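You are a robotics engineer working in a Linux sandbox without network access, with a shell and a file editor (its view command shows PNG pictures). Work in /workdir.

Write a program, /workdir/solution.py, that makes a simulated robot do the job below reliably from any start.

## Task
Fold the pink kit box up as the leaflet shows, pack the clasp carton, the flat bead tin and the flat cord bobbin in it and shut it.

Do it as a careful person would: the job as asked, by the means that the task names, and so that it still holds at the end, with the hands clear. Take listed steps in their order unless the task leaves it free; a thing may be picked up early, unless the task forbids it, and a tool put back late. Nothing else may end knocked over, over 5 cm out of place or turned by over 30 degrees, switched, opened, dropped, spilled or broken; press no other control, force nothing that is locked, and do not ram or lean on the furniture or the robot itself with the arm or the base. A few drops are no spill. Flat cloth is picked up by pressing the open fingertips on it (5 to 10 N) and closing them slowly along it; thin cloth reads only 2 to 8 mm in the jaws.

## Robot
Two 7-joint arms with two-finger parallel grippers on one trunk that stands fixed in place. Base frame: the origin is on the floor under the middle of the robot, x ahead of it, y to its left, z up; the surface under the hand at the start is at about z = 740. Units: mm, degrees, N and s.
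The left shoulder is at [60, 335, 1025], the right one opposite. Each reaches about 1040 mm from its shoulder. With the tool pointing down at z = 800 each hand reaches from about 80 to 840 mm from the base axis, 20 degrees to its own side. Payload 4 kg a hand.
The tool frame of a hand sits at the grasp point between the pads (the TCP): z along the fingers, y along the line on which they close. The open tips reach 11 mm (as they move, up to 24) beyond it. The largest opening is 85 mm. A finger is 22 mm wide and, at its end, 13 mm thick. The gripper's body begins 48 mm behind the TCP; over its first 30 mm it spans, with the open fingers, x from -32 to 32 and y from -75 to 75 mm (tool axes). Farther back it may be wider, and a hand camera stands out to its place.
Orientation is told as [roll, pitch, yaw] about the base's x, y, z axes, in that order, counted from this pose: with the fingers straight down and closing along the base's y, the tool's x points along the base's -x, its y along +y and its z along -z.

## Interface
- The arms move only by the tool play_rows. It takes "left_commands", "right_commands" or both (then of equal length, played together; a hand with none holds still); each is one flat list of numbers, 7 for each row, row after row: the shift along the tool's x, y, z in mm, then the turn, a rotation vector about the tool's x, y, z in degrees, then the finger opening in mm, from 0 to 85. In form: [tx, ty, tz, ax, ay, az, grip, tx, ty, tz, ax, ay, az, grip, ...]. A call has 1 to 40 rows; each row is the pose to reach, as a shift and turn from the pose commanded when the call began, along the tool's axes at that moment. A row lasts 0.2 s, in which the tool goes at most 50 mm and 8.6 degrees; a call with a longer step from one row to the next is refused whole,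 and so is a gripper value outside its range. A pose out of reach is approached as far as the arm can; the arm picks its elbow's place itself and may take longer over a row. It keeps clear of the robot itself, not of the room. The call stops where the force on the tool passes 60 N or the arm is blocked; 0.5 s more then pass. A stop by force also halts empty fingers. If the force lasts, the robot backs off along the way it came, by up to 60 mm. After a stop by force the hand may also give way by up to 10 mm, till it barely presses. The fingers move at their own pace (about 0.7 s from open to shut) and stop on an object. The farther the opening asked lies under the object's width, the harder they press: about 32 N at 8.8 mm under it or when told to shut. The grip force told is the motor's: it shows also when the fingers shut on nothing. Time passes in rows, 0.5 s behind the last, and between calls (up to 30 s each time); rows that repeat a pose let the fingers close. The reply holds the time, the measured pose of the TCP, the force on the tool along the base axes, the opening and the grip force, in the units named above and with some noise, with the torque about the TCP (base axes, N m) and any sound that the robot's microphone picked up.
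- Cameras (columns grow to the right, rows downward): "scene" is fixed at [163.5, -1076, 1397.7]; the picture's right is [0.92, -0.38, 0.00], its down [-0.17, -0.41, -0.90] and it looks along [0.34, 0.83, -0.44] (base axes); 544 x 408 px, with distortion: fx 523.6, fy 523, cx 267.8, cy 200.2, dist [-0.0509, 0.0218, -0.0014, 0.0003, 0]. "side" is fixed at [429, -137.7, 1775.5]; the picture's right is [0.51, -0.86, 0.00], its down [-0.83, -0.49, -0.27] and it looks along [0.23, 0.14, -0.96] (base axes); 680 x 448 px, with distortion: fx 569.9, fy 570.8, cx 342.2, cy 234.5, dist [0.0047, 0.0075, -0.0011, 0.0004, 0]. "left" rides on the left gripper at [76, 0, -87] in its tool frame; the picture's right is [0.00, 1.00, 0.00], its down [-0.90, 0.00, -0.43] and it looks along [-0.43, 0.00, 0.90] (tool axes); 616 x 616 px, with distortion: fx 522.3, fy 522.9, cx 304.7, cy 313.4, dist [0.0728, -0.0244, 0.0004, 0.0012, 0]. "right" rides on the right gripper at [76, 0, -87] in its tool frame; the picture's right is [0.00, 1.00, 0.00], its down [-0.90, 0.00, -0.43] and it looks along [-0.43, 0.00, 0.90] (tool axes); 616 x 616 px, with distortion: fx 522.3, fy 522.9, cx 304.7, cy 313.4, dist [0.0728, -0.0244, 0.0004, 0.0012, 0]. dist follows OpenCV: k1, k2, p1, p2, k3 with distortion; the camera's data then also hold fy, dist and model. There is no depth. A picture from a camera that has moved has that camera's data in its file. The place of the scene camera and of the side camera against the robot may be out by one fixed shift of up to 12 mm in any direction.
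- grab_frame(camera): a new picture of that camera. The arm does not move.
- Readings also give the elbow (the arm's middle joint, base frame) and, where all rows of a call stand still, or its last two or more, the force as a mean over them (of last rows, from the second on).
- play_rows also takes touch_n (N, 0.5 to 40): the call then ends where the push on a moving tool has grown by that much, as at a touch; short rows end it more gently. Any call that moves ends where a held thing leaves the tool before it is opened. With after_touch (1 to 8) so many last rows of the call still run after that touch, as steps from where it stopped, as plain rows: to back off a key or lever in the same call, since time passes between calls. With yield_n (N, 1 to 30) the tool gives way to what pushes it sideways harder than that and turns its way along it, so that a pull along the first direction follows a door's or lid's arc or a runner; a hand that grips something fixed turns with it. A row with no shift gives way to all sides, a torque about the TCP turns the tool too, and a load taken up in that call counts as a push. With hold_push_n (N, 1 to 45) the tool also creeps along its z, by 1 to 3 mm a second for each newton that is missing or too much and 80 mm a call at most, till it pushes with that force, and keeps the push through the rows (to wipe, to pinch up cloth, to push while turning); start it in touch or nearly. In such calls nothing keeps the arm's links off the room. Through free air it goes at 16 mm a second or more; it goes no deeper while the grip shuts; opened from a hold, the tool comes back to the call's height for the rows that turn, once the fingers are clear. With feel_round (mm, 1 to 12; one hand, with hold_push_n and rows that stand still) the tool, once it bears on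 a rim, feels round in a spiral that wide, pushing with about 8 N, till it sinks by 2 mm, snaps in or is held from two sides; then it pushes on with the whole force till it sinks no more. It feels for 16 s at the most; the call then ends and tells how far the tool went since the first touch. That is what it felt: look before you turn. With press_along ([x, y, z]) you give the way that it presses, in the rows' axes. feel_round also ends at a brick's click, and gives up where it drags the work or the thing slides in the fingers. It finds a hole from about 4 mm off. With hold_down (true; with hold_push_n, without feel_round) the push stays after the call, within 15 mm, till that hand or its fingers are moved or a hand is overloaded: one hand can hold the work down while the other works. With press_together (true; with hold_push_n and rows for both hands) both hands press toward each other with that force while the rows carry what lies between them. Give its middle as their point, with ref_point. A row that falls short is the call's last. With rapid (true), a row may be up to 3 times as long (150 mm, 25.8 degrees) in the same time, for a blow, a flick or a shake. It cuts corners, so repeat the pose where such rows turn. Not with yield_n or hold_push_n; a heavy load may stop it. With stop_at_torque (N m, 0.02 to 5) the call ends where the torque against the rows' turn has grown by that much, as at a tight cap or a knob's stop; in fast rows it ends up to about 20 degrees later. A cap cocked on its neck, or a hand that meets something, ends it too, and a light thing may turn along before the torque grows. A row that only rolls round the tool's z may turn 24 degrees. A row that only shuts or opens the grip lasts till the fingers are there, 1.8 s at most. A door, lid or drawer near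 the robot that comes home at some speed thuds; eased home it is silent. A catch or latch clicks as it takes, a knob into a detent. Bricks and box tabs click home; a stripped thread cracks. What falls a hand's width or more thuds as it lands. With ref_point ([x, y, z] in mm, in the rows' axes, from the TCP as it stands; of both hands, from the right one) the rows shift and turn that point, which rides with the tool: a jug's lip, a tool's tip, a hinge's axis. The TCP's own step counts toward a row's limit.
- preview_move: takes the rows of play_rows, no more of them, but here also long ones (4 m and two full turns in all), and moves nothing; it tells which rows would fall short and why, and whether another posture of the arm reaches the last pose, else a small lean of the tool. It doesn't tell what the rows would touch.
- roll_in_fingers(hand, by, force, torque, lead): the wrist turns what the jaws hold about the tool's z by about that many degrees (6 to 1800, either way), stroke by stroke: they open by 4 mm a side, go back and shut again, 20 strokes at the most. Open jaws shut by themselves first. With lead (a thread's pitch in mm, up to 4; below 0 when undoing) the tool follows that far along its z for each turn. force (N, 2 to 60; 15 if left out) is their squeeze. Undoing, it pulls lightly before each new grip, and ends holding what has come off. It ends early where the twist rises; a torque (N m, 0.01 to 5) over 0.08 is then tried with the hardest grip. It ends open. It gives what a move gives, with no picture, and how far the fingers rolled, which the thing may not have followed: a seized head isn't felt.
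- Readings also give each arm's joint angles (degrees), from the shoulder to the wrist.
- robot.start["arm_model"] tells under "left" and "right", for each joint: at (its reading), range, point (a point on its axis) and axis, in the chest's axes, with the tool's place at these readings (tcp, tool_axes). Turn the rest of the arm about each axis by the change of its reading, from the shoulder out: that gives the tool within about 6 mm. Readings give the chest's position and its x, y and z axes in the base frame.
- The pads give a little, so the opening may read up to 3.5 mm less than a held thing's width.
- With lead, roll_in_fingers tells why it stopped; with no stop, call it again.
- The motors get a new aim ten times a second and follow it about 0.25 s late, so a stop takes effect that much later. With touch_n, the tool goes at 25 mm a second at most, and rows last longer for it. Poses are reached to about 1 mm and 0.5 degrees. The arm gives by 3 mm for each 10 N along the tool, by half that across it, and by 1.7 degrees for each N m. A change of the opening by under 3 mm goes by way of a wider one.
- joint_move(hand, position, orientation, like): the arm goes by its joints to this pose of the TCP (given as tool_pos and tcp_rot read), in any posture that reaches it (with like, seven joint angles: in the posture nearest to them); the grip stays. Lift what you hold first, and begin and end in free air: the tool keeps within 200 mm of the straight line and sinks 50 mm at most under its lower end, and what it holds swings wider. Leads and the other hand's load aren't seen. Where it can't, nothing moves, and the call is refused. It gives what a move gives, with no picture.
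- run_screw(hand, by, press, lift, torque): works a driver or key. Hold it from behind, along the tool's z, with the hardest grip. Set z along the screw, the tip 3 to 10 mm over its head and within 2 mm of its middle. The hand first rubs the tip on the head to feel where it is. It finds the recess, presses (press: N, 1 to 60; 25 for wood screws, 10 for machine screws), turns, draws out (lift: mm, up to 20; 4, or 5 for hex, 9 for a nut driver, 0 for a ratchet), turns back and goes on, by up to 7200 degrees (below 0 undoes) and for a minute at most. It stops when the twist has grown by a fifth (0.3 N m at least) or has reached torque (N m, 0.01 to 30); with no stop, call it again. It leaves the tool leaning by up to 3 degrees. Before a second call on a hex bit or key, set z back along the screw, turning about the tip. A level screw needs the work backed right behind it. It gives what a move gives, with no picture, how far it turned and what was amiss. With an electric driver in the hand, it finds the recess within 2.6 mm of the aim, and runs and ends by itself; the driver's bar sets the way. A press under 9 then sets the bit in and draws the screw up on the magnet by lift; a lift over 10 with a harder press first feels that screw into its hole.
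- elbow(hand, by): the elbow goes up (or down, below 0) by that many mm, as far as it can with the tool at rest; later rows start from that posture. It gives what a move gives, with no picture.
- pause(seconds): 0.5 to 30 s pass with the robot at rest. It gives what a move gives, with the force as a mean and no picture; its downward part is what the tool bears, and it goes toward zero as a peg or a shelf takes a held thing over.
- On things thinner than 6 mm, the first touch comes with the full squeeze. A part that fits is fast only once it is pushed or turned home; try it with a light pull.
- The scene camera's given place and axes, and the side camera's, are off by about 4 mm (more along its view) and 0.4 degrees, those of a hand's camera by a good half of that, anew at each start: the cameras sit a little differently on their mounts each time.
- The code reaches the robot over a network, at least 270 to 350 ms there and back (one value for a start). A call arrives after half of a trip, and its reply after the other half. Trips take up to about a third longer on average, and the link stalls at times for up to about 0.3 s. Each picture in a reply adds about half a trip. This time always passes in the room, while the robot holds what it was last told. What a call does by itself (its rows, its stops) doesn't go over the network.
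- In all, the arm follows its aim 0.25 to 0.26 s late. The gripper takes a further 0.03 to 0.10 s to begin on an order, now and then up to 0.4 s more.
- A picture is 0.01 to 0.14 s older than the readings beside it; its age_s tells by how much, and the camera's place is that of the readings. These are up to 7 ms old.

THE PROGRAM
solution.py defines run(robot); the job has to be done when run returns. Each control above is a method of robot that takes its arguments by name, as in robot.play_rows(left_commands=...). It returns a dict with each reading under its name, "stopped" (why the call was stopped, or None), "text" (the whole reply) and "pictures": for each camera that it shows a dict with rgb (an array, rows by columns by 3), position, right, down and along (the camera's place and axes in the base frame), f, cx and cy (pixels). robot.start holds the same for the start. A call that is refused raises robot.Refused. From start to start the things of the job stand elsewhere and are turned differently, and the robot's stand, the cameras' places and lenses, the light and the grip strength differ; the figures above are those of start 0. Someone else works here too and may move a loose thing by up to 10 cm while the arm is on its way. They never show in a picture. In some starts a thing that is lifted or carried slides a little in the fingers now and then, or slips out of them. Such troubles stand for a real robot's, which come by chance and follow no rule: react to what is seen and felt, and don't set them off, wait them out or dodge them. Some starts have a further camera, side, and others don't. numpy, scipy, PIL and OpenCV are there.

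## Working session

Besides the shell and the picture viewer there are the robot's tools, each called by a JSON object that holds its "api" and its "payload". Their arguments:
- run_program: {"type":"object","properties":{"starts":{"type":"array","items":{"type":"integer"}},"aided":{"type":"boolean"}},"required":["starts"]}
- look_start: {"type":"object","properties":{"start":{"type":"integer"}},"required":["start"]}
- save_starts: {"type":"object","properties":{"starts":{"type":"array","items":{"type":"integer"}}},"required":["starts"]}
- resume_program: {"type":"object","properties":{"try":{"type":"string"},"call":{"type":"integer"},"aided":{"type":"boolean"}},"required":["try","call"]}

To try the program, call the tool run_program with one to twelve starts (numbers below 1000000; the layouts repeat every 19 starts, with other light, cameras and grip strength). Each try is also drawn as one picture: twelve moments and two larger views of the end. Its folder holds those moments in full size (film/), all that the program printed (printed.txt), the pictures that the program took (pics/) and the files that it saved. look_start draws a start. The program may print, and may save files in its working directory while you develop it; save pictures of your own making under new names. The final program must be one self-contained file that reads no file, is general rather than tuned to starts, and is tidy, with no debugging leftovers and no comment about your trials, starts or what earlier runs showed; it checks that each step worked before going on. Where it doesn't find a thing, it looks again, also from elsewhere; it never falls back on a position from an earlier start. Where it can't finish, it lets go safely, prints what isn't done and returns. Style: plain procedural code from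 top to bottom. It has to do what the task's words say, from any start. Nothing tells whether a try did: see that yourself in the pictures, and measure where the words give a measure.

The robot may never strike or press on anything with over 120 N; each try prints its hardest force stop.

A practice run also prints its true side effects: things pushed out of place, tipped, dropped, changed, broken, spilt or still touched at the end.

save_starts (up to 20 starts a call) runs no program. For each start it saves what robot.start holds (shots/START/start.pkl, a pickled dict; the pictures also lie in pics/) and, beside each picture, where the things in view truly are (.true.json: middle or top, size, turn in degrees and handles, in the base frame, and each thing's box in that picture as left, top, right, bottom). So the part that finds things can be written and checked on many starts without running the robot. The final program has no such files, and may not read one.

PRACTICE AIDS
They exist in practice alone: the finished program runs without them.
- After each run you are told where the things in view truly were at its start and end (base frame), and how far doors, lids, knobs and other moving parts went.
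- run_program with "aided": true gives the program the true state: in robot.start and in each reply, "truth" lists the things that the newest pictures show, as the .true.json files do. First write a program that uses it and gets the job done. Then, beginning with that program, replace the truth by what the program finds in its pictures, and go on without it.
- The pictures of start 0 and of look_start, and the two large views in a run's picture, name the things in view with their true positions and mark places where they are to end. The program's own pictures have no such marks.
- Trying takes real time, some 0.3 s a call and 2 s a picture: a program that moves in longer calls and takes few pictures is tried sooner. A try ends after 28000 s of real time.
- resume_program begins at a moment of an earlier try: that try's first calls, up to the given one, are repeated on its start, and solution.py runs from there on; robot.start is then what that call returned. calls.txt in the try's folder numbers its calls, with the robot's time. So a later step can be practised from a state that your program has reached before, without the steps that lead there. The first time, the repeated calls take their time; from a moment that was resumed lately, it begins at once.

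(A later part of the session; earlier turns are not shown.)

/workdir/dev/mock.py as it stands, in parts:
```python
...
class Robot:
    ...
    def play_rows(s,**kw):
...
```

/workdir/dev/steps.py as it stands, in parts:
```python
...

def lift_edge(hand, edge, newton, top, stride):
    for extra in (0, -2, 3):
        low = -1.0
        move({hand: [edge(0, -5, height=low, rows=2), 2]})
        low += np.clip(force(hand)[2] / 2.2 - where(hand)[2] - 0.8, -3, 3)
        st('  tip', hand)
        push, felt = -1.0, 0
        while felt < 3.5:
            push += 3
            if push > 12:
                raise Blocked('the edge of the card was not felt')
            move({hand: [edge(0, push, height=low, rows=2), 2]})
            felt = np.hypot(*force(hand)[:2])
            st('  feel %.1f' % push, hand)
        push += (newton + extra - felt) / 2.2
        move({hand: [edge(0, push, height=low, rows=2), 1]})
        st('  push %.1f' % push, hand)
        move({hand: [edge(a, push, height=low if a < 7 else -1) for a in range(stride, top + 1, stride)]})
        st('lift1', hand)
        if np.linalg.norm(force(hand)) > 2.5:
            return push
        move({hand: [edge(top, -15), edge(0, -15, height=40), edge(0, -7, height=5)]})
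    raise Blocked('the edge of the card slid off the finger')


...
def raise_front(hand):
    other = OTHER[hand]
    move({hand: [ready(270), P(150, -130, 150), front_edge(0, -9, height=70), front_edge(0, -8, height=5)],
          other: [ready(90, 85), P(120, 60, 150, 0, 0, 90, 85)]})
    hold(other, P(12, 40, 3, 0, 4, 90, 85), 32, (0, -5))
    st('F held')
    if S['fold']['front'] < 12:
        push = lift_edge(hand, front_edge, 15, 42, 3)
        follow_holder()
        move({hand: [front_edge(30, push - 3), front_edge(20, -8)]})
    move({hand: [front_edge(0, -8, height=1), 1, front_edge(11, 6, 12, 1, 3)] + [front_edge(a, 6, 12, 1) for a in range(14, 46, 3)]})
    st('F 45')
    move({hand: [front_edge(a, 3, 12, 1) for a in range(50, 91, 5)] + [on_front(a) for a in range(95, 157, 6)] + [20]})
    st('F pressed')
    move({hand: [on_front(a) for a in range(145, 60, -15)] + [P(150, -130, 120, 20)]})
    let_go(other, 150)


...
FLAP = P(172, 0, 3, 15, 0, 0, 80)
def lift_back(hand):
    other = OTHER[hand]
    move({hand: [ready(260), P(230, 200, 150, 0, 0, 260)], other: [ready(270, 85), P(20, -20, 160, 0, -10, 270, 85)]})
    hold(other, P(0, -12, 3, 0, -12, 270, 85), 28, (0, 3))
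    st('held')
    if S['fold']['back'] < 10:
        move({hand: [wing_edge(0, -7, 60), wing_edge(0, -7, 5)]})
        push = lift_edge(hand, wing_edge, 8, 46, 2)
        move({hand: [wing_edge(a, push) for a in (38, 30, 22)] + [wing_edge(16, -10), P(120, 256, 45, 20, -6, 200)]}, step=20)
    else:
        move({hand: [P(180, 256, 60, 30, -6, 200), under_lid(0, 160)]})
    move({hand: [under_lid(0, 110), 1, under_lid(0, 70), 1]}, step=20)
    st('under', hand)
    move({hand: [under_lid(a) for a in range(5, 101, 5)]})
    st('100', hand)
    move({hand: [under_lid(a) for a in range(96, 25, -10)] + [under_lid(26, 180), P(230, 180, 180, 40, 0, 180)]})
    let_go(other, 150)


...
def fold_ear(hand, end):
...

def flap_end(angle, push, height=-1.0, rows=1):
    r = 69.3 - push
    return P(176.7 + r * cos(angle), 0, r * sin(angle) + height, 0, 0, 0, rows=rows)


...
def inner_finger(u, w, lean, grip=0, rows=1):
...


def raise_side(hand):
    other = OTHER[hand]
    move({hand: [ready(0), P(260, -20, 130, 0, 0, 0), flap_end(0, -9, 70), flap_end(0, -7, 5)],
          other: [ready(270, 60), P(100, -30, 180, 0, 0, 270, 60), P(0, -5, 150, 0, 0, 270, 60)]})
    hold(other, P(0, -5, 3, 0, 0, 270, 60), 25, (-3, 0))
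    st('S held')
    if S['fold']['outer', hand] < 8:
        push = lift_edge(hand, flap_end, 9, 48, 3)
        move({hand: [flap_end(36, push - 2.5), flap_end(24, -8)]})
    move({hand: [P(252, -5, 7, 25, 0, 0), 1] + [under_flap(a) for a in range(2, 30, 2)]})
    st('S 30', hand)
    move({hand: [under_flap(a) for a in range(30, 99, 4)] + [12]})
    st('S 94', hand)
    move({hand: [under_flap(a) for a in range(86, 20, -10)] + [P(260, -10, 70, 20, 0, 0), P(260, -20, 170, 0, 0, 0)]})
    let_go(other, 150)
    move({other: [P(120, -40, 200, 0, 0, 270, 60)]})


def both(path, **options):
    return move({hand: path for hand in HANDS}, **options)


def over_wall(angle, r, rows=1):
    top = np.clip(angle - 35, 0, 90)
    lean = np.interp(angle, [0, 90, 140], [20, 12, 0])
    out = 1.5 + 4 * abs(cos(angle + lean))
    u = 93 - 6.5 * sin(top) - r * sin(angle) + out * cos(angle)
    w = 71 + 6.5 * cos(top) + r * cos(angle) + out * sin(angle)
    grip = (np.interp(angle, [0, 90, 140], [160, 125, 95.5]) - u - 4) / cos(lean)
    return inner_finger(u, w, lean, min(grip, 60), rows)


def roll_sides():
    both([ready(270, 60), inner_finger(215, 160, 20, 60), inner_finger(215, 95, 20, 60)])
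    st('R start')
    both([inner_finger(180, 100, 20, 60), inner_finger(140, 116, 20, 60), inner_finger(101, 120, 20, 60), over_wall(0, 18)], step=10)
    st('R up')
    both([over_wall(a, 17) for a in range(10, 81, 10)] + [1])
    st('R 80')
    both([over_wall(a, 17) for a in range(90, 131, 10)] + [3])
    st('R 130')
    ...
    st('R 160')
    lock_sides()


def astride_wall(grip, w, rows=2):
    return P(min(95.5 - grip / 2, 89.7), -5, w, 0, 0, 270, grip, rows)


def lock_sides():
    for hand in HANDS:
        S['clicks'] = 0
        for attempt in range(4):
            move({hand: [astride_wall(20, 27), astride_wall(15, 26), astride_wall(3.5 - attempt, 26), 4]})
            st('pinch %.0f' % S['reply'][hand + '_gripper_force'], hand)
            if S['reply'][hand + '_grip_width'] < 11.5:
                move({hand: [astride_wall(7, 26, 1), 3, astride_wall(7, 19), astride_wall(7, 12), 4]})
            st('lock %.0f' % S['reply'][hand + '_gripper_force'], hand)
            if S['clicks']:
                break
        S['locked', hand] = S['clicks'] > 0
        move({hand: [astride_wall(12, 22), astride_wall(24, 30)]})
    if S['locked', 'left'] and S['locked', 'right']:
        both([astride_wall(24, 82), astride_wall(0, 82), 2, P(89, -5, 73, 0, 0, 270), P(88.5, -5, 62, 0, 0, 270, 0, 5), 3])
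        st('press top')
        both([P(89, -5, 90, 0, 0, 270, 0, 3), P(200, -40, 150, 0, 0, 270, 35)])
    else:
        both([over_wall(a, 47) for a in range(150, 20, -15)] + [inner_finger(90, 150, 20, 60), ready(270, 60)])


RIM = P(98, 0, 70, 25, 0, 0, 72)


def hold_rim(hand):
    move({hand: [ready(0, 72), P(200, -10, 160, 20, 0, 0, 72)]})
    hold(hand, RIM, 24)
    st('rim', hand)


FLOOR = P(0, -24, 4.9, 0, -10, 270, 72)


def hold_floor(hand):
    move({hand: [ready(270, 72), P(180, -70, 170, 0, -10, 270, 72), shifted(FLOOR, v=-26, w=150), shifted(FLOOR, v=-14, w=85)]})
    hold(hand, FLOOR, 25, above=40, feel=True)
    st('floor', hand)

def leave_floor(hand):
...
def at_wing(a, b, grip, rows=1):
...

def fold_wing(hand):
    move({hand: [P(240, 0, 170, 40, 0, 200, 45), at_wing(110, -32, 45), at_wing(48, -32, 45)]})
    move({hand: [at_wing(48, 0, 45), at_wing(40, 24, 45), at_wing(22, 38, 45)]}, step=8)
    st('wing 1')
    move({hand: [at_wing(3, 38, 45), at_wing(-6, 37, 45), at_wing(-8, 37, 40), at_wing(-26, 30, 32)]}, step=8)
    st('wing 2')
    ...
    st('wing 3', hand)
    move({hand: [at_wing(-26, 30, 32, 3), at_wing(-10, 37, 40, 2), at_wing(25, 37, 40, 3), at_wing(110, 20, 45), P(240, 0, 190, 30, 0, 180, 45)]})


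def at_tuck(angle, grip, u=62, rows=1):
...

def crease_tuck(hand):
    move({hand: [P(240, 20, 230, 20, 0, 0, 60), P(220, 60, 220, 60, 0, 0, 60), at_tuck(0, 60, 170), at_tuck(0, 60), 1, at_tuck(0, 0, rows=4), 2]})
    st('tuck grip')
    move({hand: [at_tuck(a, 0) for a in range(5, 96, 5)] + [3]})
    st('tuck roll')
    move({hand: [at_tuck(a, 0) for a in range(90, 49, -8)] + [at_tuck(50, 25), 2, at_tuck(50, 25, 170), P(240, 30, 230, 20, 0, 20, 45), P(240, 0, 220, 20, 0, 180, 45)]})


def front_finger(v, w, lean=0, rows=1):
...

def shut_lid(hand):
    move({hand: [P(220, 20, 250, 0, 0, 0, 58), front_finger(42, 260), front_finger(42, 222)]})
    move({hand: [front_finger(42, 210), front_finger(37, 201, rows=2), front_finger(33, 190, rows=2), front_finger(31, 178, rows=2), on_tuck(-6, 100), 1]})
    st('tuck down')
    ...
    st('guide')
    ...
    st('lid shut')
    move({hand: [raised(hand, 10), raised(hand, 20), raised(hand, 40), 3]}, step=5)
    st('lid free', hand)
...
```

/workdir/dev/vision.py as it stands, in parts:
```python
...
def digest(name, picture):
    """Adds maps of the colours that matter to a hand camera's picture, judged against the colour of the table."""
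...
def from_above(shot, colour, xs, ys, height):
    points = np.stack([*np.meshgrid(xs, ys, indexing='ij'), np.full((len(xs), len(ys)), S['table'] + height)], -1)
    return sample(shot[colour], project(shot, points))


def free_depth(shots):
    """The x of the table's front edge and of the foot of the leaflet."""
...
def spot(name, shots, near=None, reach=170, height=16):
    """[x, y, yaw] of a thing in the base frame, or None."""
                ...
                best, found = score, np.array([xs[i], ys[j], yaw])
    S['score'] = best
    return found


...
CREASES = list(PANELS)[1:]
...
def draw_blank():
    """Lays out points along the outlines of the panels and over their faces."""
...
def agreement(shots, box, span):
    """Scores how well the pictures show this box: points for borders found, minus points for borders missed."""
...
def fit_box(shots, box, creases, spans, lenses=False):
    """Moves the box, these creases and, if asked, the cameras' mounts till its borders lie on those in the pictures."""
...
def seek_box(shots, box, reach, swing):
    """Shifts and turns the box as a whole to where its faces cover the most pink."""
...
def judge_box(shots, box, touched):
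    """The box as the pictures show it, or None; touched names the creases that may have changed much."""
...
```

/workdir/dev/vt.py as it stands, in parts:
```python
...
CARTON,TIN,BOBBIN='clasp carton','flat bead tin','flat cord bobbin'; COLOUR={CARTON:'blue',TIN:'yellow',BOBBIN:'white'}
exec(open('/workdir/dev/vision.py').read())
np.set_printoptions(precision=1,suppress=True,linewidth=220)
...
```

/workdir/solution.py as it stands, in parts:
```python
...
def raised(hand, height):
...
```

View /workdir/pics/m.png

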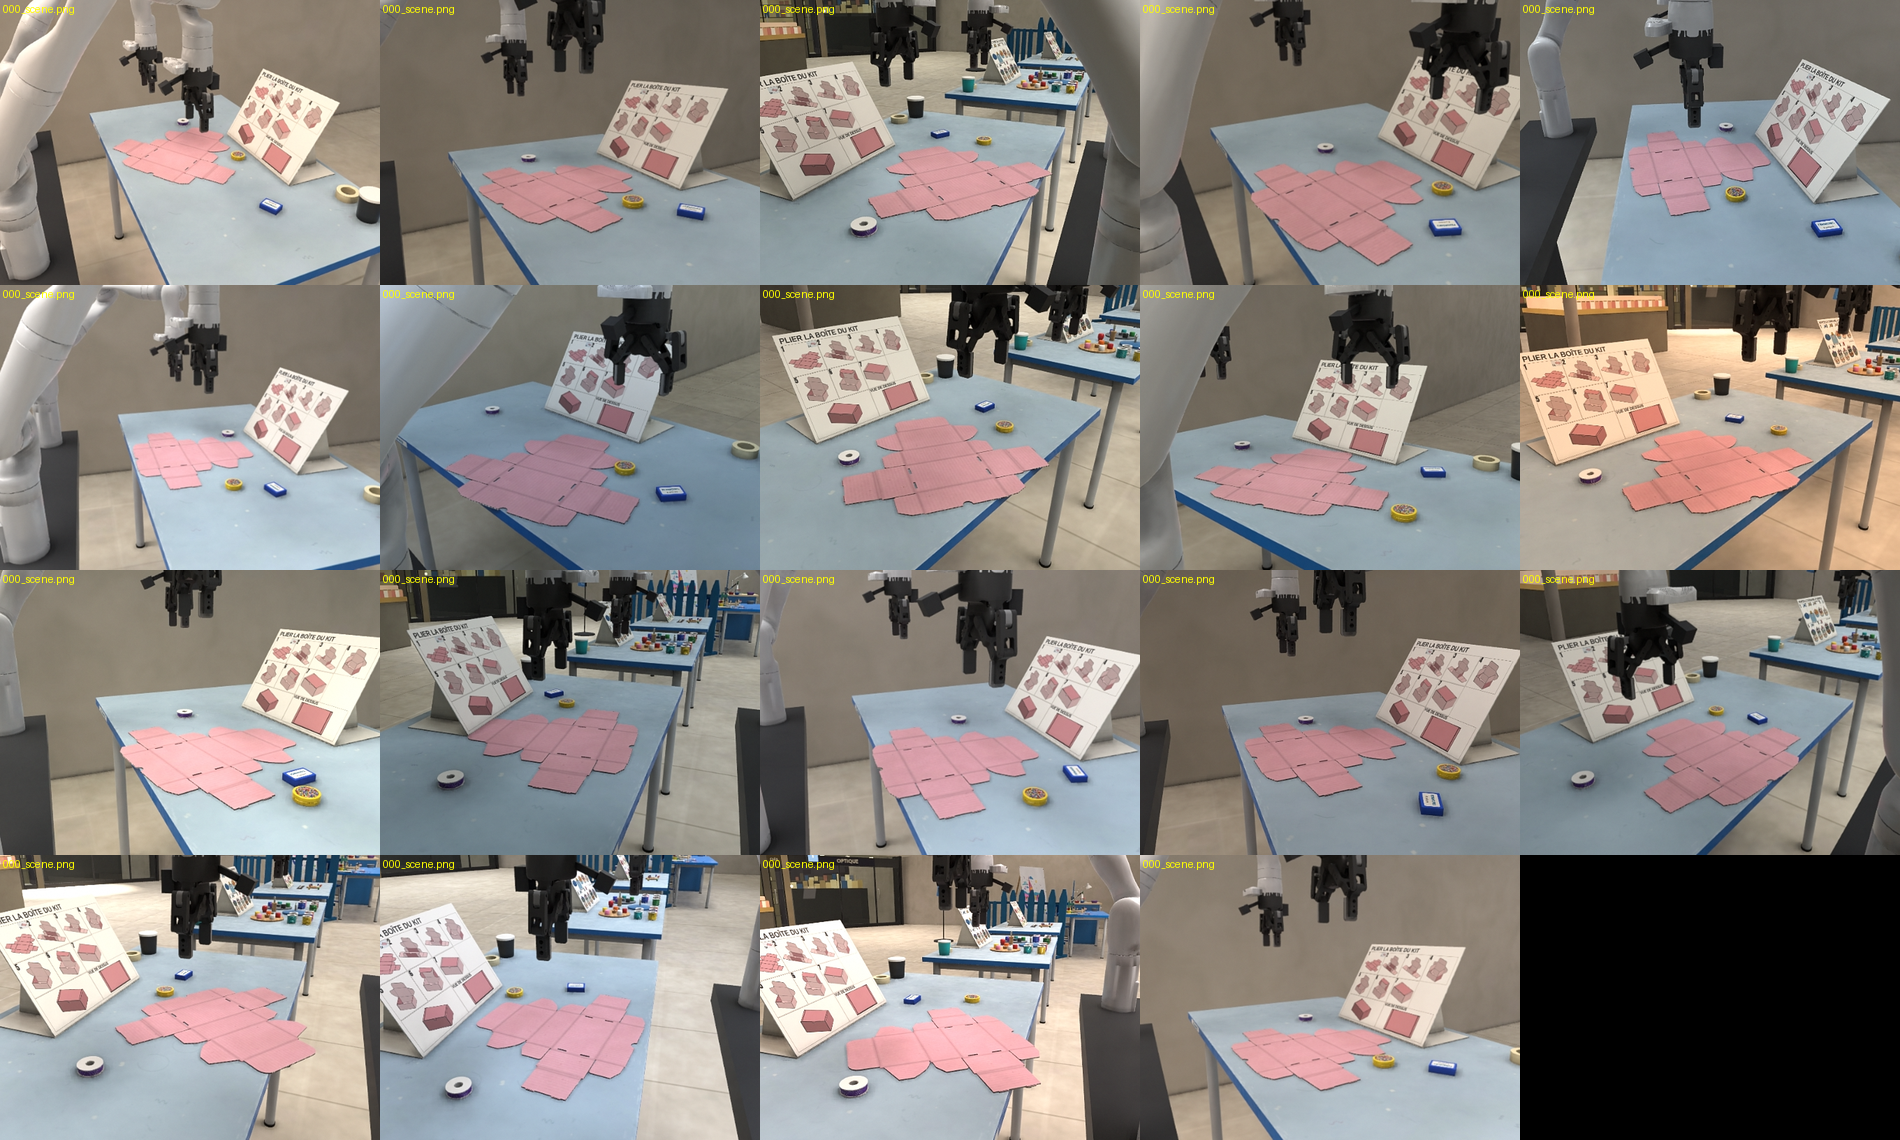

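```bash
mkdir -p /workdir/src && cd /workdir && cat > src/1_motion.py <<'E'
"""Folds the pink kit box, packs the three things in it and shuts it.

Hand poses are given in the frame of the box: u runs from its middle towards the side of the hand
that is meant, v towards the lid and w up from the table. So one path serves either hand.
"""
import re

import cv2
import numpy as np
from scipy.spatial.transform import Rotation

HANDS = ('left', 'right')
OTHER = {'left': 'right', 'right': 'left'}
SIDE = {'left': -1, 'right': 1}
DOWN = np.diag([-1.0, 1.0, -1.0])
SHOULDER = np.array([60.0, 335.0, 1025.0])
TABLE = 740.0
TRIES = 4

BOBBIN, TIN, CARTON = 'flat cord bobbin', 'flat bead tin', 'clasp carton'
WIDTH = {BOBBIN: 50, TIN: 50, CARTON: 56}
CARTON_BREADTH = 38
COLOUR = {BOBBIN: 'white', TIN: 'yellow', CARTON: 'blue'}

S = {}


class Blocked(Exception):
    """A move did not go as planned; the step can be tried again."""


class Unfinished(Exception):
    """The job cannot be carried on."""


# ---------------------------------------------------------------- moving the hands

def sin(angle):
    return np.sin(np.radians(angle))


def cos(angle):
    return np.cos(np.radians(angle))


def turn(vector):
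    return Rotation.from_rotvec(np.asarray(vector, float), degrees=True).as_matrix()


def tip_length(grip):
    """How far the fingertips reach beyond the TCP at this opening."""
    return float(np.interp(grip, [0, 15, 30, 45, 60, 72, 85], [23.9, 24.2, 23.7, 22.1, 19.4, 16.2, 11.1]))


def P(u, v, w, lean_u=0, lean_v=0, cam=270, grip=0, rows=1):
    """The point between the fingertips, the lean of the hand, the side its camera is on (0 outward,
    90 towards the lid, 180 inward, 270 towards the robot), the opening and the fewest rows to get there."""
    return [u, v, w, lean_u, lean_v, cam, grip, rows]


def shifted(q, u=0, v=0, w=0):
    return P(q[0] + u, q[1] + v, q[2] + w, *q[3:7])


def ready(cam, grip=0):
    return P(230, -20, 200, 0, 0, cam, grip)


def to_base(hand, q):
    """Place and axes of the TCP for a pose."""
    s = SIDE[hand]
    axes = S['axes'] @ turn([-q[4], s * q[3], 0]) @ turn([0, 0, 270 + s * (q[5] - 90)]) @ DOWN
    return S['origin'] + S['axes'] @ [s * q[0], q[1], q[2]] - axes[:, 2] * tip_length(q[6]), axes


def from_base(hand, place, axes, grip, cam_near):
    s = SIDE[hand]
    local = S['axes'].T @ axes
    up = -local[:, 2]
    flat = np.hypot(up[0], up[1])
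    lean = up[:2] / max(flat, 1e-9) * np.degrees(np.arctan2(flat, up[2]))
    x = turn([lean[1], -lean[0], 0]) @ local[:, 0]
    cam = cam_near + (np.degrees(np.arctan2(x[1], s * x[0])) - cam_near + 180) % 360 - 180
    tip = S['axes'].T @ (place + axes[:, 2] * tip_length(grip) - S['origin'])
    return np.array([s * tip[0], tip[1], tip[2], s * lean[0], lean[1], cam, grip])


def reading(hand, name):
    return S['reply'][hand + '_' + name]


def measured(hand):
    axes = Rotation.from_euler('xyz', reading(hand, 'tcp_rot'), degrees=True).as_matrix() @ DOWN
    return np.array(reading(hand, 'tool_pos'), float), axes


def where(hand):
    return from_base(hand, *measured(hand), reading(hand, 'grip_width'), S['pose', hand][5])


def force(hand):
    return S['axes'].T @ reading(hand, 'ft_force') * [SIDE[hand], 1, 1]


def set_frame(centre, yaw):
    S.update(origin=np.array([centre[0], centre[1], TABLE]), yaw=yaw, axes=turn([0, 0, yaw]))
    for hand in HANDS:
        q = S['pose', hand]
        S['pose', hand] = from_base(hand, *S['aim', hand], q[6], q[5])


def in_frame(x, y, yaw=0):
    u, v, _ = S['axes'].T @ ([x, y, TABLE] - S['origin'])
    return np.array([u, v, (yaw - S['yaw'] + 180) % 360 - 180])


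def expand(hand, path, step):
    """Cuts a path into rows; a plain number in it stands for so many rows at rest."""
    q = S['pose', hand]
    rows = []
    for point in path:
        if np.isscalar(point):
            rows += [q] * point
            continue
        goal = np.array(point[:7], float)
        count = int(point[7]) if len(point) > 7 else 1
        while True:
            part = [q + (goal - q) * i / count for i in range(count + 1)]
            places, axes = map(np.array, zip(*[to_base(hand, x) for x in part]))
            turns = Rotation.from_matrix(axes[1:] @ axes[:-1].transpose(0, 2, 1)).magnitude()
            excess = max(np.linalg.norm(np.diff(places, axis=0), axis=1).max() / step, np.degrees(turns.max()) / 8.4)
            if excess <= 1:
                break
            count = max(count + 1, int(count * excess))
        grip = q[6]
        for x in part[1:-1]:
            # The gripper makes a detour over changes of under 3 mm.
            if abs(x[6] - grip) >= 3.5 and abs(x[6] - goal[6]) >= 3.5:
                grip = x[6]
            x[6] = grip
        rows += part[1:]
        q = goal
    return rows


def play(rows, options):
    commands = {}
    for hand in rows:
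        start, start_axes = S['aim', hand]
        flat = []
        for q in rows[hand]:
            place, axes = to_base(hand, q)
            flat += [*(start_axes.T @ (place - start)), *Rotation.from_matrix(start_axes.T @ axes).as_rotvec(degrees=True), q[6]]
        commands[hand + '_commands'] = [round(float(x), 3) for x in flat]
    try:
        S['reply'] = S['robot'].play_rows(**commands, **options)
    except S['robot'].Refused as refusal:
        raise Blocked(f'a move was refused: {refusal}')
    note(S['reply'])
    S['clicks'] += S['reply']['text'].count('click')
    return S['reply']


def move(paths, step=45, **options):
    """Plays the paths of one or both hands. Returns False if a touch that was asked for ended them."""
    rows = {hand: expand(hand, path, step) for hand, path in paths.items()}
    count = max(len(x) for x in rows.values())
    rows = {hand: x + [x[-1]] * (count - len(x)) for hand, x in rows.items()}
    for first in range(0, count, 40):
        reply = play({hand: x[first:first + 40] for hand, x in rows.items()}, options)
        row = re.search(r'stopped in row (\d+)', reply['text'])
        last = min(first + (int(row.group(1)) if row else 40), count) - 1
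        for hand in rows:
            S['pose', hand] = rows[hand][last]
            S['aim', hand] = to_base(hand, rows[hand][last])
        if not reply['stopped'] and 'out of reach' not in reply['text']:
            continue
        # After a stop the robot counts from where the hands are, so a holding hand has to press anew.
        for hand in HANDS:
            q = S['pose', hand]
            S['aim', hand] = measured(hand)
            if hand != S['holder'] or hand in rows:
                S['pose', hand] = from_base(hand, *measured(hand), q[6], q[5])
        lost = 'left the tool' in reply['text']
        if lost and S['load']:
            raise Blocked('the thing slipped out of the fingers')
        if not lost and ('touch_n' not in options or 'out of reach' in reply['text']):
            raise Blocked(reply['stopped'] or 'a pose was out of reach')
        if S['holder'] and S['holder'] not in rows:
            move({S['holder']: [2]})
        return lost and move({hand: x[last:] for hand, x in rows.items()}, step, **options)
    return True


def hold(hand, q, newton, pull=(0, 0), above=85, feel=False):
    """Presses the fingertips down on the card at a pose, so that it stays while the other hand works."""
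    q = np.array(q, float)
    if feel:
        move({hand: [shifted(q, w=above), 1]})
        move({hand: [shifted(q, w=-4)]}, touch_n=5)
        q[2] = max(q[2], where(hand)[2])
    else:
        move({hand: [shifted(q, w=above), shifted(q, w=8), shifted(q, w=2), 1]})
    q[:3] += [0.05 * newton, -0.1 * newton, -0.33 * newton]
    for _ in range(4):
        move({hand: [q, 2]}, step=6)
        error = force(hand) - [-pull[0], -pull[1], newton]
        log('    hold', force(hand))
        if np.abs(error).max() < 2.5:
            break
        q[:3] += error / [2.2, 2.2, 3.0]
    S.update(holder=hand, held_at=measured(hand)[0])
    if force(hand)[2] < 0.6 * newton:
        raise Blocked('the holding hand found nothing to press on')


def follow_holder():
    """Shifts the frame by as much as the holding hand, and the card with it, has given way."""
    now = measured(S['holder'])[0]
    set_frame(S['origin'] + now - S['held_at'], S['yaw'])
    S['held_at'] = now


def let_go(hand, height=95):
    S['holder'] = None
    q = S['pose', hand].copy()
    q[:3] = where(hand)[:3]
    move({hand: [[*q, 2], shifted(q, w=12), shifted(q, w=30), shifted(q, w=height)]})


def withdraw():
    """Sets down what is carried, eases the fingers open and backs the hands out along their own axes."""
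    carrier = S['load']
    S.update(holder=None, load=None)
    for hand in HANDS:
        try:
            q = S['pose', hand]
            if hand == carrier and reading(hand, 'grip_width') > q[6] + 4:
                move({hand: [shifted(q, w=2 - q[2])]}, touch_n=4)
            q = where(hand)
            if q[2] < 260:
                q[6] = np.clip(q[6] + 12, 0, 85)
                back = S['axes'].T @ measured(hand)[1][:, 2] * [-SIDE[hand], -1, -1]
                move({hand: [q, 3] + [shifted(q, *(back * far)) for far in (10, 30, 60, 100)]})
        except Blocked as trouble:
            print('While backing out:', trouble)
E
python3 - <<'E'
s=open('/workdir/dev/vision.py').read()
s=s.replace("S['table']","TABLE")
s=s.replace("    S['score'] = best\n","    S['score'] = best  #D\n")
open('/workdir/src/2_vision.py','w').write('\n'+s)
E
cat > src/3_look.py <<'E'


# ---------------------------------------------------------------- looking

SURVEY = [P(230, -170, 380, 0, 0, 270, 85), P(140, 0, 380, 0, 0, 270, 85), P(280, 70, 380, 0, 0, 270, 85)]
FROM_FRONT = P(140, -50, 270, 0, 0, 270, 85)
FROM_ABOVE = P(170, 0, 270, 0, 0, 0, 85)
FROM_ASIDE = P(230, 0, 220, 45, 0, 180, 85)
FROM_CORNER = P(200, -20, 300, 10, -18, 0, 85)


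def photograph(hand):
    shot = digest(hand, S['robot'].grab_frame(camera=hand)['pictures'][hand])
    shot_taken(hand)  #D
    return shot


def view(q, hands=HANDS):
    """Takes the hands up to a viewpoint and returns their pictures."""
    paths = {}
    for hand in hands:
        now = S['pose', hand].copy()
        paths[hand] = [q, 2]
        if now[2] < 200:
            now[2], now[3:5] = 200, now[3:5] / 2
            paths[hand][:0] = [now] + [P(170, -30, 240, 0, 0, *now[5:7])] * int(now[0] < 100)
    move(paths)
    for hand in hands:
        # The pose that the robot counts from is known only by adding up moves: pull it towards the readings.
        (place, axes), (real, real_axes) = S['aim', hand], measured(hand)
        S['aim', hand] = (place + real) / 2, turn(Rotation.from_matrix(real_axes @ axes.T).as_rotvec(degrees=True) / 2) @ axes
    return [photograph(hand) for hand in hands]


def survey():
    return [shot for q in SURVEY for shot in view(q)]


def look(touched=()):
    """Finds where the box stands and how its creases are bent, from further viewpoints if need be."""
    shots = view(FROM_ABOVE) + view(FROM_CORNER)
    for q in (FROM_ASIDE, FROM_FRONT, SURVEY[1], None):
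        box = judge_box(shots, S['box'], touched)
        box = compare(box, touched)  #D
        if box:
            S['box'] = box
            set_frame([box['x'], box['y']], box['yaw'])
            return
        if q:
            shots += view(q)
    raise Unfinished('the box could not be made out')


def attempt(step, *arguments):
    try:
        step(*arguments)
    except Blocked as trouble:
        print('Backing out:', trouble)
        st('BLOCKED')
        withdraw()


def achieve(creases, least, step, *arguments):
    """Does a step and looks, again and again, till these creases are bent by at least that angle."""
    for _ in range(TRIES):
        if min(S['box'][name] for name in creases) < least:
            attempt(step, *arguments)
            look(creases)
    if min(S['box'][name] for name in creases) < least:
        raise Unfinished(f"the {' and the '.join(creases)} would not stay folded")
E
python3 - <<'E'
import re
s=open('/workdir/dev/steps.py').read()
s=s[s.index('def lift_edge'):]
s=s.replace("S['fold']['front']","S['box']['front']").replace("S['fold']['back']","S['box']['back']").replace("S['fold']['outer', hand]","S['box'][hand + ' outer wall']")
a=s.index('def both(path'); b=s.index('def over_wall')
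s=s[:a]+s[b:]
a=s.index('def roll_sides'); b=s.index('RIM = ')
s=s[:a]+'''def astride_wall(grip, w, rows=2):
    return P(min(95.5 - grip / 2, 89.7), -5, w, 0, 0, 270, grip, rows)


def lock_side(hand):
    """Pinches the inner wall against the outer one and strokes it down till its tabs click into their slots."""
    S['clicks'] = 0
    for harder in range(4):
        move({hand: [astride_wall(20, 27), astride_wall(15, 26), astride_wall(3.5 - harder, 26), 4]})
        st('pinch %.0f' % reading(hand, 'gripper_force'), hand)
        if reading(hand, 'grip_width') < 11.5:
            move({hand: [astride_wall(7, 26, 1), 3, astride_wall(7, 19), astride_wall(7, 12), 4]})
        st('lock %.0f' % reading(hand, 'gripper_force'), hand)
        if S['clicks']:
            S['clicked'].add(hand)
            break
    move({hand: [astride_wall(12, 22), astride_wall(24, 30)]})


def roll_sides(hands):
    """Rolls the inner walls over the ears and locks them; two hands keep the box in place between them."""
    if len(hands) == 1:
        hold_rim(OTHER[hands[0]])
    move(dict.fromkeys(hands, [ready(270, 60), inner_finger(215, 160, 20, 60), inner_finger(215, 95, 20, 60)]))
    st('R start')
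    move(dict.fromkeys(hands, [inner_finger(180, 100, 20, 60), inner_finger(140, 116, 20, 60), inner_finger(101, 120, 20, 60), over_wall(0, 18)]), step=10)
    st('R up')
    move(dict.fromkeys(hands, [over_wall(a, 17) for a in range(10, 81, 10)] + [1]))
    st('R 80')
    move(dict.fromkeys(hands, [over_wall(a, 17) for a in range(90, 131, 10)] + [3]))
    st('R 130')
    move(dict.fromkeys(hands, [over_wall(128, 26, 2), over_wall(132, 36, 2), over_wall(140, 46, 2), over_wall(150, 47, 2), over_wall(160, 47, 2), 1]))
    st('R 160')
    for hand in hands:
        lock_side(hand)
    if S['clicked'].issuperset(hands):
        move(dict.fromkeys(hands, [astride_wall(24, 82), astride_wall(0, 82), 2, P(89, -5, 73), P(88.5, -5, 62, rows=5), 3]))
        st('press top')
        move(dict.fromkeys(hands, [P(89, -5, 90, rows=3), P(200, -40, 150, grip=35)]))
    else:
        move(dict.fromkeys(hands, [over_wall(a, 47) for a in range(150, 20, -15)] + [inner_finger(90, 150, 20, 60), ready(270, 60)]))
    if len(hands) == 1:
        let_go(OTHER[hands[0]], 60)


'''+s[b:]
s=s.replace('''def flap_end(''','''def fold_ears(hand):
    other = OTHER[hand]
    move({hand: [ready(180, 45)], other: [ready(0, 80)]})
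    hold(other, FLAP, 30)
    for end, name in ((-1, ' front ear'), (1, ' back ear')):
        if S['box'][hand + name] < 70:
            fold_ear(hand, end)
    let_go(other)


def flap_end(''')
s=s.replace('''def fold_wing(hand):
''','''def fold_wing(hand):
    move({hand: [ready(200, 45)], OTHER[hand]: [ready(270, 72)]})
    hold_floor(OTHER[hand])
''').replace('''at_wing(110, 20, 45), P(240, 0, 190, 30, 0, 180, 45)]})
''','''at_wing(110, 20, 45), P(240, 0, 190, 30, 0, 180, 45)]})
    leave_floor(OTHER[hand])
''')
s=s.replace('''def crease_tuck(hand):
''','''def crease_tuck(hand):
    hold_floor(OTHER[hand])
''').replace('''P(240, 30, 230, 20, 0, 20, 45), P(240, 0, 220, 20, 0, 180, 45)]})
''','''P(240, 30, 230, 20, 0, 20, 45)]})
    leave_floor(OTHER[hand])
''')
s=s.replace('''def shut_lid(hand):
''','''def shut_lid(hand):
    hold_rim(OTHER[hand])
''').replace("[raised(hand, 10), raised(hand, 20), raised(hand, 40), 3]","[front_finger(-70, w) for w in (75, 85, 105)] + [3]")
s=s.rstrip('\n')+"\n    let_go(OTHER[hand], 60)\n"
open('/workdir/src/4_fold.py','w').write('\n\n# ---------------------------------------------------------------- folding\n\n'+s)
E
cat > src/5_items.py <<'E'


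# ---------------------------------------------------------------- picking and placing

def at_item(u, v, height, cam, lean, width, grip, rows=1):
    """The pose that holds a thing of this width with its bottom at that height."""
    back = tip_length(width) - tip_length(grip)
    w = height + 2.6 + 11 * abs(sin(lean)) + back * cos(lean)
    return P(u + back * sin(lean) * cos(cam), v + back * sin(lean) * sin(cam), w, lean * cos(cam), lean * sin(cam), cam, grip, rows)


def in_reach(hand, q):
    place, axes = to_base(hand, q)
    return np.linalg.norm(place - 310 * axes[:, 2] - SHOULDER * [1, -SIDE[hand], 1]) < 722


def item_at(name):
    return in_frame(*S['item', name])


def hand_for(name):
    return 'right' if item_at(name)[0] > 0 else 'left'


def find_items(names, shots=None):
    """Finds things anywhere on the table, with a second round of pictures if need be."""
    shots = shots or survey()
    for name in names:
        found = spot(name, shots)
        if found is None:
            shots = shots + view(FROM_FRONT) + view(P(300, -60, 270, 0, 0, 270, 85)) + view(P(330, 60, 270, 0, 0, 180, 85))
            found = spot(name, shots)
        compare_item(name, found)  #D
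        if found is None:
            raise Unfinished(f'the {name} was not found')
        S['item', name] = found


def grasp_plan(name, hand, lengthwise):
    """Place, side of the camera, lean and the width between the fingers for gripping a thing."""
    u, v, yaw = item_at(name) * [SIDE[hand], 1, 1]
    cam, lean, width, way = 270, 12, WIDTH[name], 1
    if name == CARTON:
        cam, lean = (SIDE[hand] * (yaw + 90) - 90) % 180 + 90, 0
        if not lengthwise and 135 < cam < 225:
            cam, width = cam % 180 + 90, CARTON_BREADTH
        way = 1 if cam > 180 else -1
    while abs(lean) < 30 and not all(in_reach(hand, at_item(u, v, h, cam, lean, width, 80)) for h in (0, 80)):
        lean += 3 * way
    return u, v, cam, lean, width


def holding(hand, width):
    return abs(reading(hand, 'grip_width') - width + 1) < 5 and reading(hand, 'gripper_force') > 8


def pick(name, hand, lengthwise):
    """Looks at a thing from close above, grips it and returns how it is held."""
    u, v, cam, lean, width = grasp_plan(name, hand, lengthwise)
    move({hand: [ready(cam, 80)]})
    for _ in range(6):
        move({hand: [at_item(u, v, 80, cam, lean, width, 80), 2]})
        found = spot(name, [photograph(hand)], S['item', name])
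        compare_item(name, found)  #D
        if found is None:
            raise Blocked(f'the {name} is no longer where it was')
        S['item', name], before = found, (u, v, cam)
        u, v, cam, lean, width = grasp_plan(name, hand, lengthwise)
        if np.hypot(u - before[0], v - before[1]) > 25 or abs(cam - before[2]) > 30:
            continue
        wide = [at_item(u, v, height, cam, lean, width, width + 24) for height in (80, 24, 0)]
        move({hand: [wide[0], wide[1], 1]})
        if move({hand: [wide[2]]}, step=8, touch_n=8):
            move({hand: [at_item(u, v, 0, cam, lean, width, width - 10), 3]})
            st('grip %.0f' % reading(hand, 'gripper_force'), hand)
            if holding(hand, width):
                S['load'] = hand
                return u, v, cam, lean, width
            move({hand: [shifted(wide[2], w=2), 3]})
        move({hand: [shifted(wide[1], w=16)]})
    raise Blocked(f'the {name} could not be gripped')


def carry(hand, width, path):
    move({hand: path + [1]}, step=30)
    st('carried', hand)
    if not holding(hand, width):
        raise Blocked('the thing slipped out of the fingers')


def set_down(hand, u, v, floor, cam, lean, width, gap):
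    """Lowers the thing till it rests, opens the fingers by gap and draws them up past it."""
    move({hand: [at_item(u, v, floor - 3, cam, lean, width, width - 10, 3)]}, touch_n=4)
    st('set', hand)
    S['load'] = None
    height = max(floor, where(hand)[2] - at_item(u, v, 0, cam, lean, width, width)[2]) + 0.5
    free = at_item(u, v, height, cam, lean, width, width + gap)
    move({hand: [free, 3, shifted(free, w=11), shifted(free, w=22)]})
    return height


def park(name, hand, place):
    """Carries a thing, low over the table, to a place beside the work."""
    u, v, cam, lean, width = pick(name, hand, False)
    end = 180 if width == CARTON_BREADTH else cam
    carry(hand, width, [at_item(*point, lean, width, width - 10) for point in ((u, v, 26, cam), (*place, 26, end), (*place, 8, end))])
    set_down(hand, *place, 0, end, lean, width, 24)
    move({hand: [at_item(*place, 80, end, lean, width, 80), 1]})


def pack(name, hand):
    """Puts a thing in the box: the round ones side by side at the back, the carton crosswise in front of them."""
    u, v, cam, lean, width = pick(name, hand, True)
    taken = [item_at(other)[0] * SIDE[hand] for other in S['packed'] if other != CARTON]
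    slant, place, entry = 0, (0, -24), -27
    if name != CARTON:
        slant, place, entry = 12, (-17 if taken and taken[0] > 0 else 17, 24), 10
    lifted = [at_item(u, v, height, cam, lean, width, width - 10) for height in (30, 50)]
    across = [at_item(*point, 270, slant, width, width - 10)
              for point in ((260, -10, 60), (200, -10, 92), (place[0], entry, 92), (place[0], entry, 7), (*place, 7))]
    carry(hand, width, lifted + across[:3])
    if move({hand: [across[3]]}, touch_n=5):
        move({hand: [across[4]]}, touch_n=3)
    st('in box', hand)
    u, v = np.array(place) + S['pose', hand][:2] - across[4][:2]
    height = set_down(hand, u, v, 3, 270, slant, width, 10)
    if name != CARTON and not taken and height < 8:
        # The hand is too wide to set it down in the corner, so the shut fingers shove it there.
        move({hand: [P(10, v - 3, 36, 0, -12, 270, width + 10), P(-22, v, 34, 0, -12), 2, P(-22, v, 9, 0, -12), 1]})
        move({hand: [P(19, v, 9, 0, -12)]}, touch_n=8)
        st('shoved', hand)
        move({hand: [P(12, v, 12, 0, -12), P(10, v, 40, 0, -12)]})
    q = S['pose', hand]
    move({hand: [P(q[0], entry - slant / 3, 100, 0, -slant, 270, q[6]), P(0, -45, 190, 0, 0, 270, 85), 2]})


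def in_box(name):
    u, v, _ = item_at(name)
    return abs(u) < 75 and abs(v) < 45


def pack_item(name):
    for _ in range(TRIES + 2):
        hand = hand_for(name)
        attempt(pack, name, hand)
        if S['pose', hand][0] > 50 or S['pose', hand][2] < 180:
            view(FROM_FRONT, [hand])
            move({hand: [P(0, -45, 190, 0, 0, 270, 85), 2]})
        found = spot(name, [photograph(hand)], S['origin'], 110, 19)
        compare_item(name, found)  #D
        move({hand: [P(200, -45, 220, 0, 0, 270, 85)]})
        look()
        if found is not None:
            S['item', name] = found
        if not in_box(name):
            find_items([name])
        if in_box(name):
            S['packed'].append(name)
            return
    raise Unfinished(f'the {name} could not be packed')


# ---------------------------------------------------------------- making room and laying the blank square

def distance_to(u, v, areas):
    """Distance of a point from the nearest of some areas, each given by half its width and its ends along v."""
    return min(np.hypot(max(abs(u) - half, 0), max(near - v, v - far, 0)) for half, near, far in areas)


def room_at(point):
    """How far a point lies from where the hands will work and from where the blank will slide."""
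    room = distance_to(*point, ((300, -60, 60), (265, -175, 175), (185, 0, 310)))
    blank = in_frame(S['box']['x'], S['box']['y'], S['box']['yaw'])
    for t in np.linspace(0, 2, 41):
        u, v = turn([0, 0, -blank[2] * min(2 - t, 1)])[:2, :2] @ (point - blank[:2] * max(1 - t, 0))
        room = min(room, distance_to(u, v, ((238, -55, 55), (142, -123, 205), (84, 0, 290))))
    return room


def well_placed(name):
    hand = hand_for(name)
    u, v, cam, lean, width = grasp_plan(name, hand, True)
    return room_at(item_at(name)[:2]) > 47 and lean == (0 if name == CARTON else 12)


def parking_place(name, hand):
    others = [item_at(other)[:2] for other in WIDTH if other != name]
    for u, v in sorted(np.mgrid[250:451:10, 20:261:10].reshape(2, -1).T, key=lambda p: np.hypot(p[0] - 330, p[1] - 130)):
        point = np.array([SIDE[hand] * u, v])
        if all(np.linalg.norm(point - other) > 100 for other in others) and room_at(point) > 58:
            if in_reach(hand, at_item(u, v + 15, 80, 270, 0, 50, 80)):
                return u, v
    raise Unfinished(f'there is no room for the {name} beside the box')


def make_room():
    """Moves the things that lie in the way of the folding, or far off, to places beside it."""
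    for name in WIDTH:
        for _ in range(TRIES):
            if well_placed(name):
                break
            hand = hand_for(name)
            attempt(park, name, hand, parking_place(name, hand))
            found = spot(name, [photograph(hand)], measured(hand)[0])
            compare_item(name, found)  #D
            if found is None:
                find_items([name])
            else:
                S['item', name] = found


def drag(blank):
    """Presses on the far side wall, slides the blank to the middle of the frame and swings it towards square."""
    wall = blank[2] + (180 if blank[2] < 0 else 0)
    stroke = np.clip(blank[2] + np.clip(blank[2], -5, 5), -80, 80)
    hand = 'right' if blank[0] + 128 * cos(wall) > 0 else 'left'
    first = 90 + SIDE[hand] * (wall - 90)
    last = first - SIDE[hand] * stroke
    spin = 180 if max(first, last) < 100 else 0
    centre = blank[:2] * [SIDE[hand], 1]
    start = P(*(centre + [128 * cos(first), 128 * sin(first)]), 3, 0, 0, first + spin, 78)
    move({hand: [shifted(start, w=100)], OTHER[hand]: [P(350, -20, 250, 0, 0, 270, 85)]})
    hold(hand, start, 16, above=30)
    pressed = np.append(S['pose', hand] - start[:7], 0)
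    beyond = -centre * min(0.3, 0.04 + 5 / max(np.hypot(*centre), 1))
    arc = [P(*(beyond + [128 * cos(a), 128 * sin(a)]), 3, 0, 0, a + spin, 78) + pressed
           for a in np.linspace(first, last, int(abs(stroke) / 3) + 2)]
    move({hand: arc + [1]}, step=12)
    st('dragged', hand)
    let_go(hand, 100)


def find_blank(shots, box, reach):
    box = fit_box(shots, seek_box(shots, box, reach, 180), [], (14, 7, 4))
    score = agreement(shots, box, 6)
    S['score'] = score  #D
    compare(box, ['blank'])  #D
    return box if len(score) > 60 and score.mean() > 0.3 else None


def square_blank():
    """Slides the blank to the frame and turns it so that its lid points away from the robot."""
    for _ in range(TRIES + 3):
        shots = view(FROM_FRONT)
        box = find_blank(shots, {**S['box'], 'x': S['origin'][0], 'y': S['origin'][1]}, 192) or find_blank(shots + survey(), S['box'], 264)
        if not box:
            raise Unfinished('the flat box could not be made out')
        S['box'] = box
        blank = in_frame(box['x'], box['y'], box['yaw'])
        log('blank', blank)
        if np.hypot(*blank[:2]) < 15 and abs(blank[2]) < 4:
            set_frame([box['x'], box['y']], box['yaw'])
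            shots += view(FROM_ASIDE) + view(FROM_ABOVE)
            S['box'] = box = fit_box(shots, fit_box(shots, box, [], (8, 4)), [], (8, 4, 3), True)
            S['score'] = agreement(shots, box, 4)  #D
            compare(box, ['calib'])  #D
            set_frame([box['x'], box['y']], box['yaw'])
            return
        attempt(drag, blank)
    raise Unfinished('the flat box could not be laid square')
E
cat > src/6_main.py <<'E'


# ---------------------------------------------------------------- the job

def begin(robot):
    S.clear()
    S.update(robot=robot, reply=robot.start, holder=None, load=None, clicks=0, clicked=set(), fast=set(), packed=[])
    note(robot.start)
    draw_blank()
    for hand in HANDS:
        S['lens', hand] = np.zeros(6)
        S['aim', hand] = measured(hand)
        S['pose', hand] = P(0, 0, 0, cam=135 + reading(hand, 'joint angles')[6], grip=np.clip(reading(hand, 'grip_width'), 0, 85))
    set_frame([500, 0], -90)


def lay_out():
    shots = survey()
    flat = {'x': 500, 'y': 0, 'yaw': 0, **dict.fromkeys(CREASES, 0)}
    S['box'] = find_blank(shots, flat, 264) or find_blank(view(FROM_FRONT) + view(FROM_ABOVE), flat, 360)
    if not S['box']:
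        raise Unfinished('the flat box was not found')
    edge, leaflet = free_depth(shots)
    find_items(WIDTH, shots)
    set_frame([np.clip(470, edge + 68, leaflet - 320), 20], -90)
    log('frame', edge, leaflet, S['origin'])
    make_room()
    square_blank()


def lock_walls():
    for count in range(TRIES + 1):
        S['clicked'] = {hand for hand in S['clicked'] if S['box'][hand + ' outer wall'] > 78}
        hands = [hand for hand in HANDS if S['box'][hand + ' outer wall'] <= 78 or (hand not in S['clicked'] and count < 2)]
        if not hands:
            break
        if count == TRIES:
            raise Unfinished('the side walls would not lock')
        attempt(roll_sides, hands)
        look([hand + ' wall top' for hand in hands])
    for hand in HANDS:
        for part, angle in (('outer wall', 90), ('wall top', 87), ('inner wall', 93), ('front ear', 90), ('back ear', 90)):
            S['box'][hand + ' ' + part] = angle
            S['fast'].add(hand + ' ' + part)


def fold_up():
    achieve(['front'], 76, raise_front, 'left')
    achieve(['back'], 32, lift_back, 'left')
    achieve(['back'], 76, crease_back, 'left')
    for hand in HANDS:
        achieve([hand + ' front ear', hand + ' back ear'], 70, fold_ears, hand)
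    for hand in HANDS[::-1]:
        achieve([hand + ' outer wall'], 35, raise_side, hand)
    lock_walls()


def shut():
    achieve(['tuck'], 30, crease_tuck, 'right')
    for hand in HANDS[::-1]:
        achieve([hand + ' wing'], 80, fold_wing, hand)
    achieve(['lid'], 86, shut_lid, 'left')


def run(robot):
    begin(robot)
    left_to_do = ['folding the box up', *[f'packing the {name}' for name in WIDTH], 'shutting the box']
    try:
        lay_out()
        fold_up()
        left_to_do.pop(0)
        for name in WIDTH:
            pack_item(name)
            left_to_do.pop(0)
        shut()
        print('Done: the box is folded, packed and shut.')
    except (Blocked, Unfinished) as trouble:
        withdraw()
        print(f"Stopped, because {trouble}. Not done: {', '.join(left_to_do)}.")
    final_report()  #D
E
cat > src/dbg.py <<'E'


import json, builtins
np.set_printoptions(precision=1, suppress=True, linewidth=200)
_LOG = open('log.txt', 'w')
T = {'truth': {}, 'now': [], 'calls': -1, 'shots': []}
RESCUE = True
def log(*a):
    _LOG.write(' '.join(str(x) for x in a) + '\n'); _LOG.flush()
def print(*a):
    log('PRINT', *a); builtins.print(*a)
def note(r):
    T['calls'] += 1
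    if r.get('truth'):
        for x in r['truth']: T['truth'][x['name']] = x
        T['now'] = r['truth']
    for l in r.get('text', '').split('\n'):
        if any(k in l for k in ('reach', 'leant', 'sound', 'heard', 'click', 'clear', 'stopped')) and 'as much as was asked' not in l: log('    !!', 'left tool' if 'left the tool' in l else l[:200])
    return r
class Spy:
    def __init__(s, robot): s.r = robot; s.Refused = robot.Refused; s.start = robot.start; s.play_rows = robot.play_rows
    def grab_frame(s, camera): return note(s.r.grab_frame(camera=camera))
def shot_taken(hand): T['shots'].append('%03d_%s' % (T['calls'], hand))
def inv(p): return S['axes'].T @ (np.asarray(p, float) - S['origin'])
def ab(n): return ''.join(w[0] for w in n.split()) if n != 'lid' else 'lid'
def angles():
    cur = {ab(x['name'][13:]): x['now'] for x in T['now'] if 'now' in x}
    old = T.setdefault('shown', {})
    s = ' '.join(f"{k}={v:.0f}" for k, v in sorted(cur.items()) if abs(v - old.get(k, 0)) > 1.5)
    old.update({k: v for k, v in cur.items() if abs(v - old.get(k, 0)) > 1.5})
    b = [x for x in T['now'] if x['name'] == 'pink kit box']
    return s + (f" box {inv(b[0]['centre']).round().astype(int)} {b[0]['yaw']-S['yaw']:.0f} t{b[0]['tilt']}" if b else '')
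def st(tag='', *hands):
    r = S['reply']
    log(' ', tag, f"#{T['calls']} t{r['time']:.0f}", *[f"| {h[0]} {where(h)[:3]} F{force(h).round().astype(int)}" + (f" g{r[h+'_grip_width']}" if r[h+'_grip_width']>0.5 else '') for h in hands or HANDS], '|', angles())
def dump(tag, **more):
    with open('looks.jsonl', 'a') as f:
        f.write(json.dumps({'tag': tag, 'shots': T['shots'], 'truth': T['truth'], 'frame': [*S['origin'], S['yaw']], 'before': S.get('box'), 'fast': list(S['fast']), 'lens': {h: list(S['lens', h]) for h in HANDS},
                            'colour': {h: [float(x) for x in S.get(('table colour', h), [])] for h in HANDS}, **more}, default=float) + '\n')
    T['shots'] = []
TN = {'front': 'front wall', 'back': 'back wall', 'tuck': 'tuck flap', 'left wing': 'left lid wing', 'right wing': 'right lid wing'}
def true_box():
    b = T['truth']['pink kit box']
    return {'x': b['centre'][0], 'y': b['centre'][1], 'yaw': b['yaw'], **{n: T['truth'].get('pink kit box ' + TN.get(n, n), {'now': 0})['now'] for n in CREASES}}
def compare(box, touched):
    dump('look', touched=list(touched), box=box)
    head = f"LOOK {'/'.join(ab(n) if ' ' in n else n for n in touched)} #{T['calls']} t{S['reply']['time']:.0f} n{len(S['score'])} s{np.mean(S['score']):.2f}"
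    if not T['truth']:
        log(head, box and (np.array([box['x'], box['y'], box['yaw']]), *[f'{ab(n)}={box[n]:.0f}' for n in CREASES if n in touched]))
        return box
    t = true_box()
    if not box:
        log(head, 'NONE'); return t if RESCUE else box
    e = np.array([box['x'] - t['x'], box['y'] - t['y'], (box['yaw'] - t['yaw'] + 180) % 360 - 180])
    bad = [n for n in CREASES if abs(box[n] - t[n]) > 6 and 'top' not in n and 'inner' not in n]
    log(head, np.array([t['x'], t['y'], t['yaw']]).round(), 'err', e, *[f'{ab(n)}={box[n]:.0f}/{t[n]:.0f}' for n in CREASES if n in touched or n in bad], 'MISMATCH' * bool(bad or np.abs(e).max() > 3))
    return t if RESCUE and (bad or np.abs(e).max() > 3) else box
def compare_item(name, found):
    dump('item', name=name, found=None if found is None else list(found))
    t = T['truth'].get(name)
    log('ITEM', name.split()[-1], f"#{T['calls']} s{S['score']:.2f}", None if found is None else in_frame(*found).round(),
        *([] if not t else ['true', in_frame(*t['centre'][:2], t['yaw']).round(), 'z', round(t['centre'][2] - TABLE), 'tilt', t.get('tilt')]))
def final_report():
    log('END', f"#{T['calls']} t{S['reply']['time']:.0f}", *([f'{ab(n)}={v:.0f}' for n, v in true_box().items()] if T['truth'] else []))
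_run = run
def run(robot): _run(Spy(robot))
E
cat > mk.py <<'E'
"""python3 mk.py dev [extra.py] | final"""
import sys, glob, re
s=''.join(open(f).read() for f in sorted(glob.glob('/workdir/src/[0-9]_*.py')))
if sys.argv[1]=='final':
    s='\n'.join(l for l in s.split('\n') if not (l.endswith('#D') or re.match(r'\s*(st|log|note)\(',l)))
else:
    s+=open('/workdir/src/dbg.py').read()
    for f in sys.argv[2:]: s+='\n'+open(f).read()
open('/workdir/solution.py','w').write(s); compile(s,'s','exec'); print(len(s.split('\n')),'lines')
E
python3 mk.py dev && python3 -m pyflakes solution.py 2>&1 | head; cp solution.py /tmp/sol_dev1.py
```

```text
1317 lines
python3.13: No module named pyflakes
```

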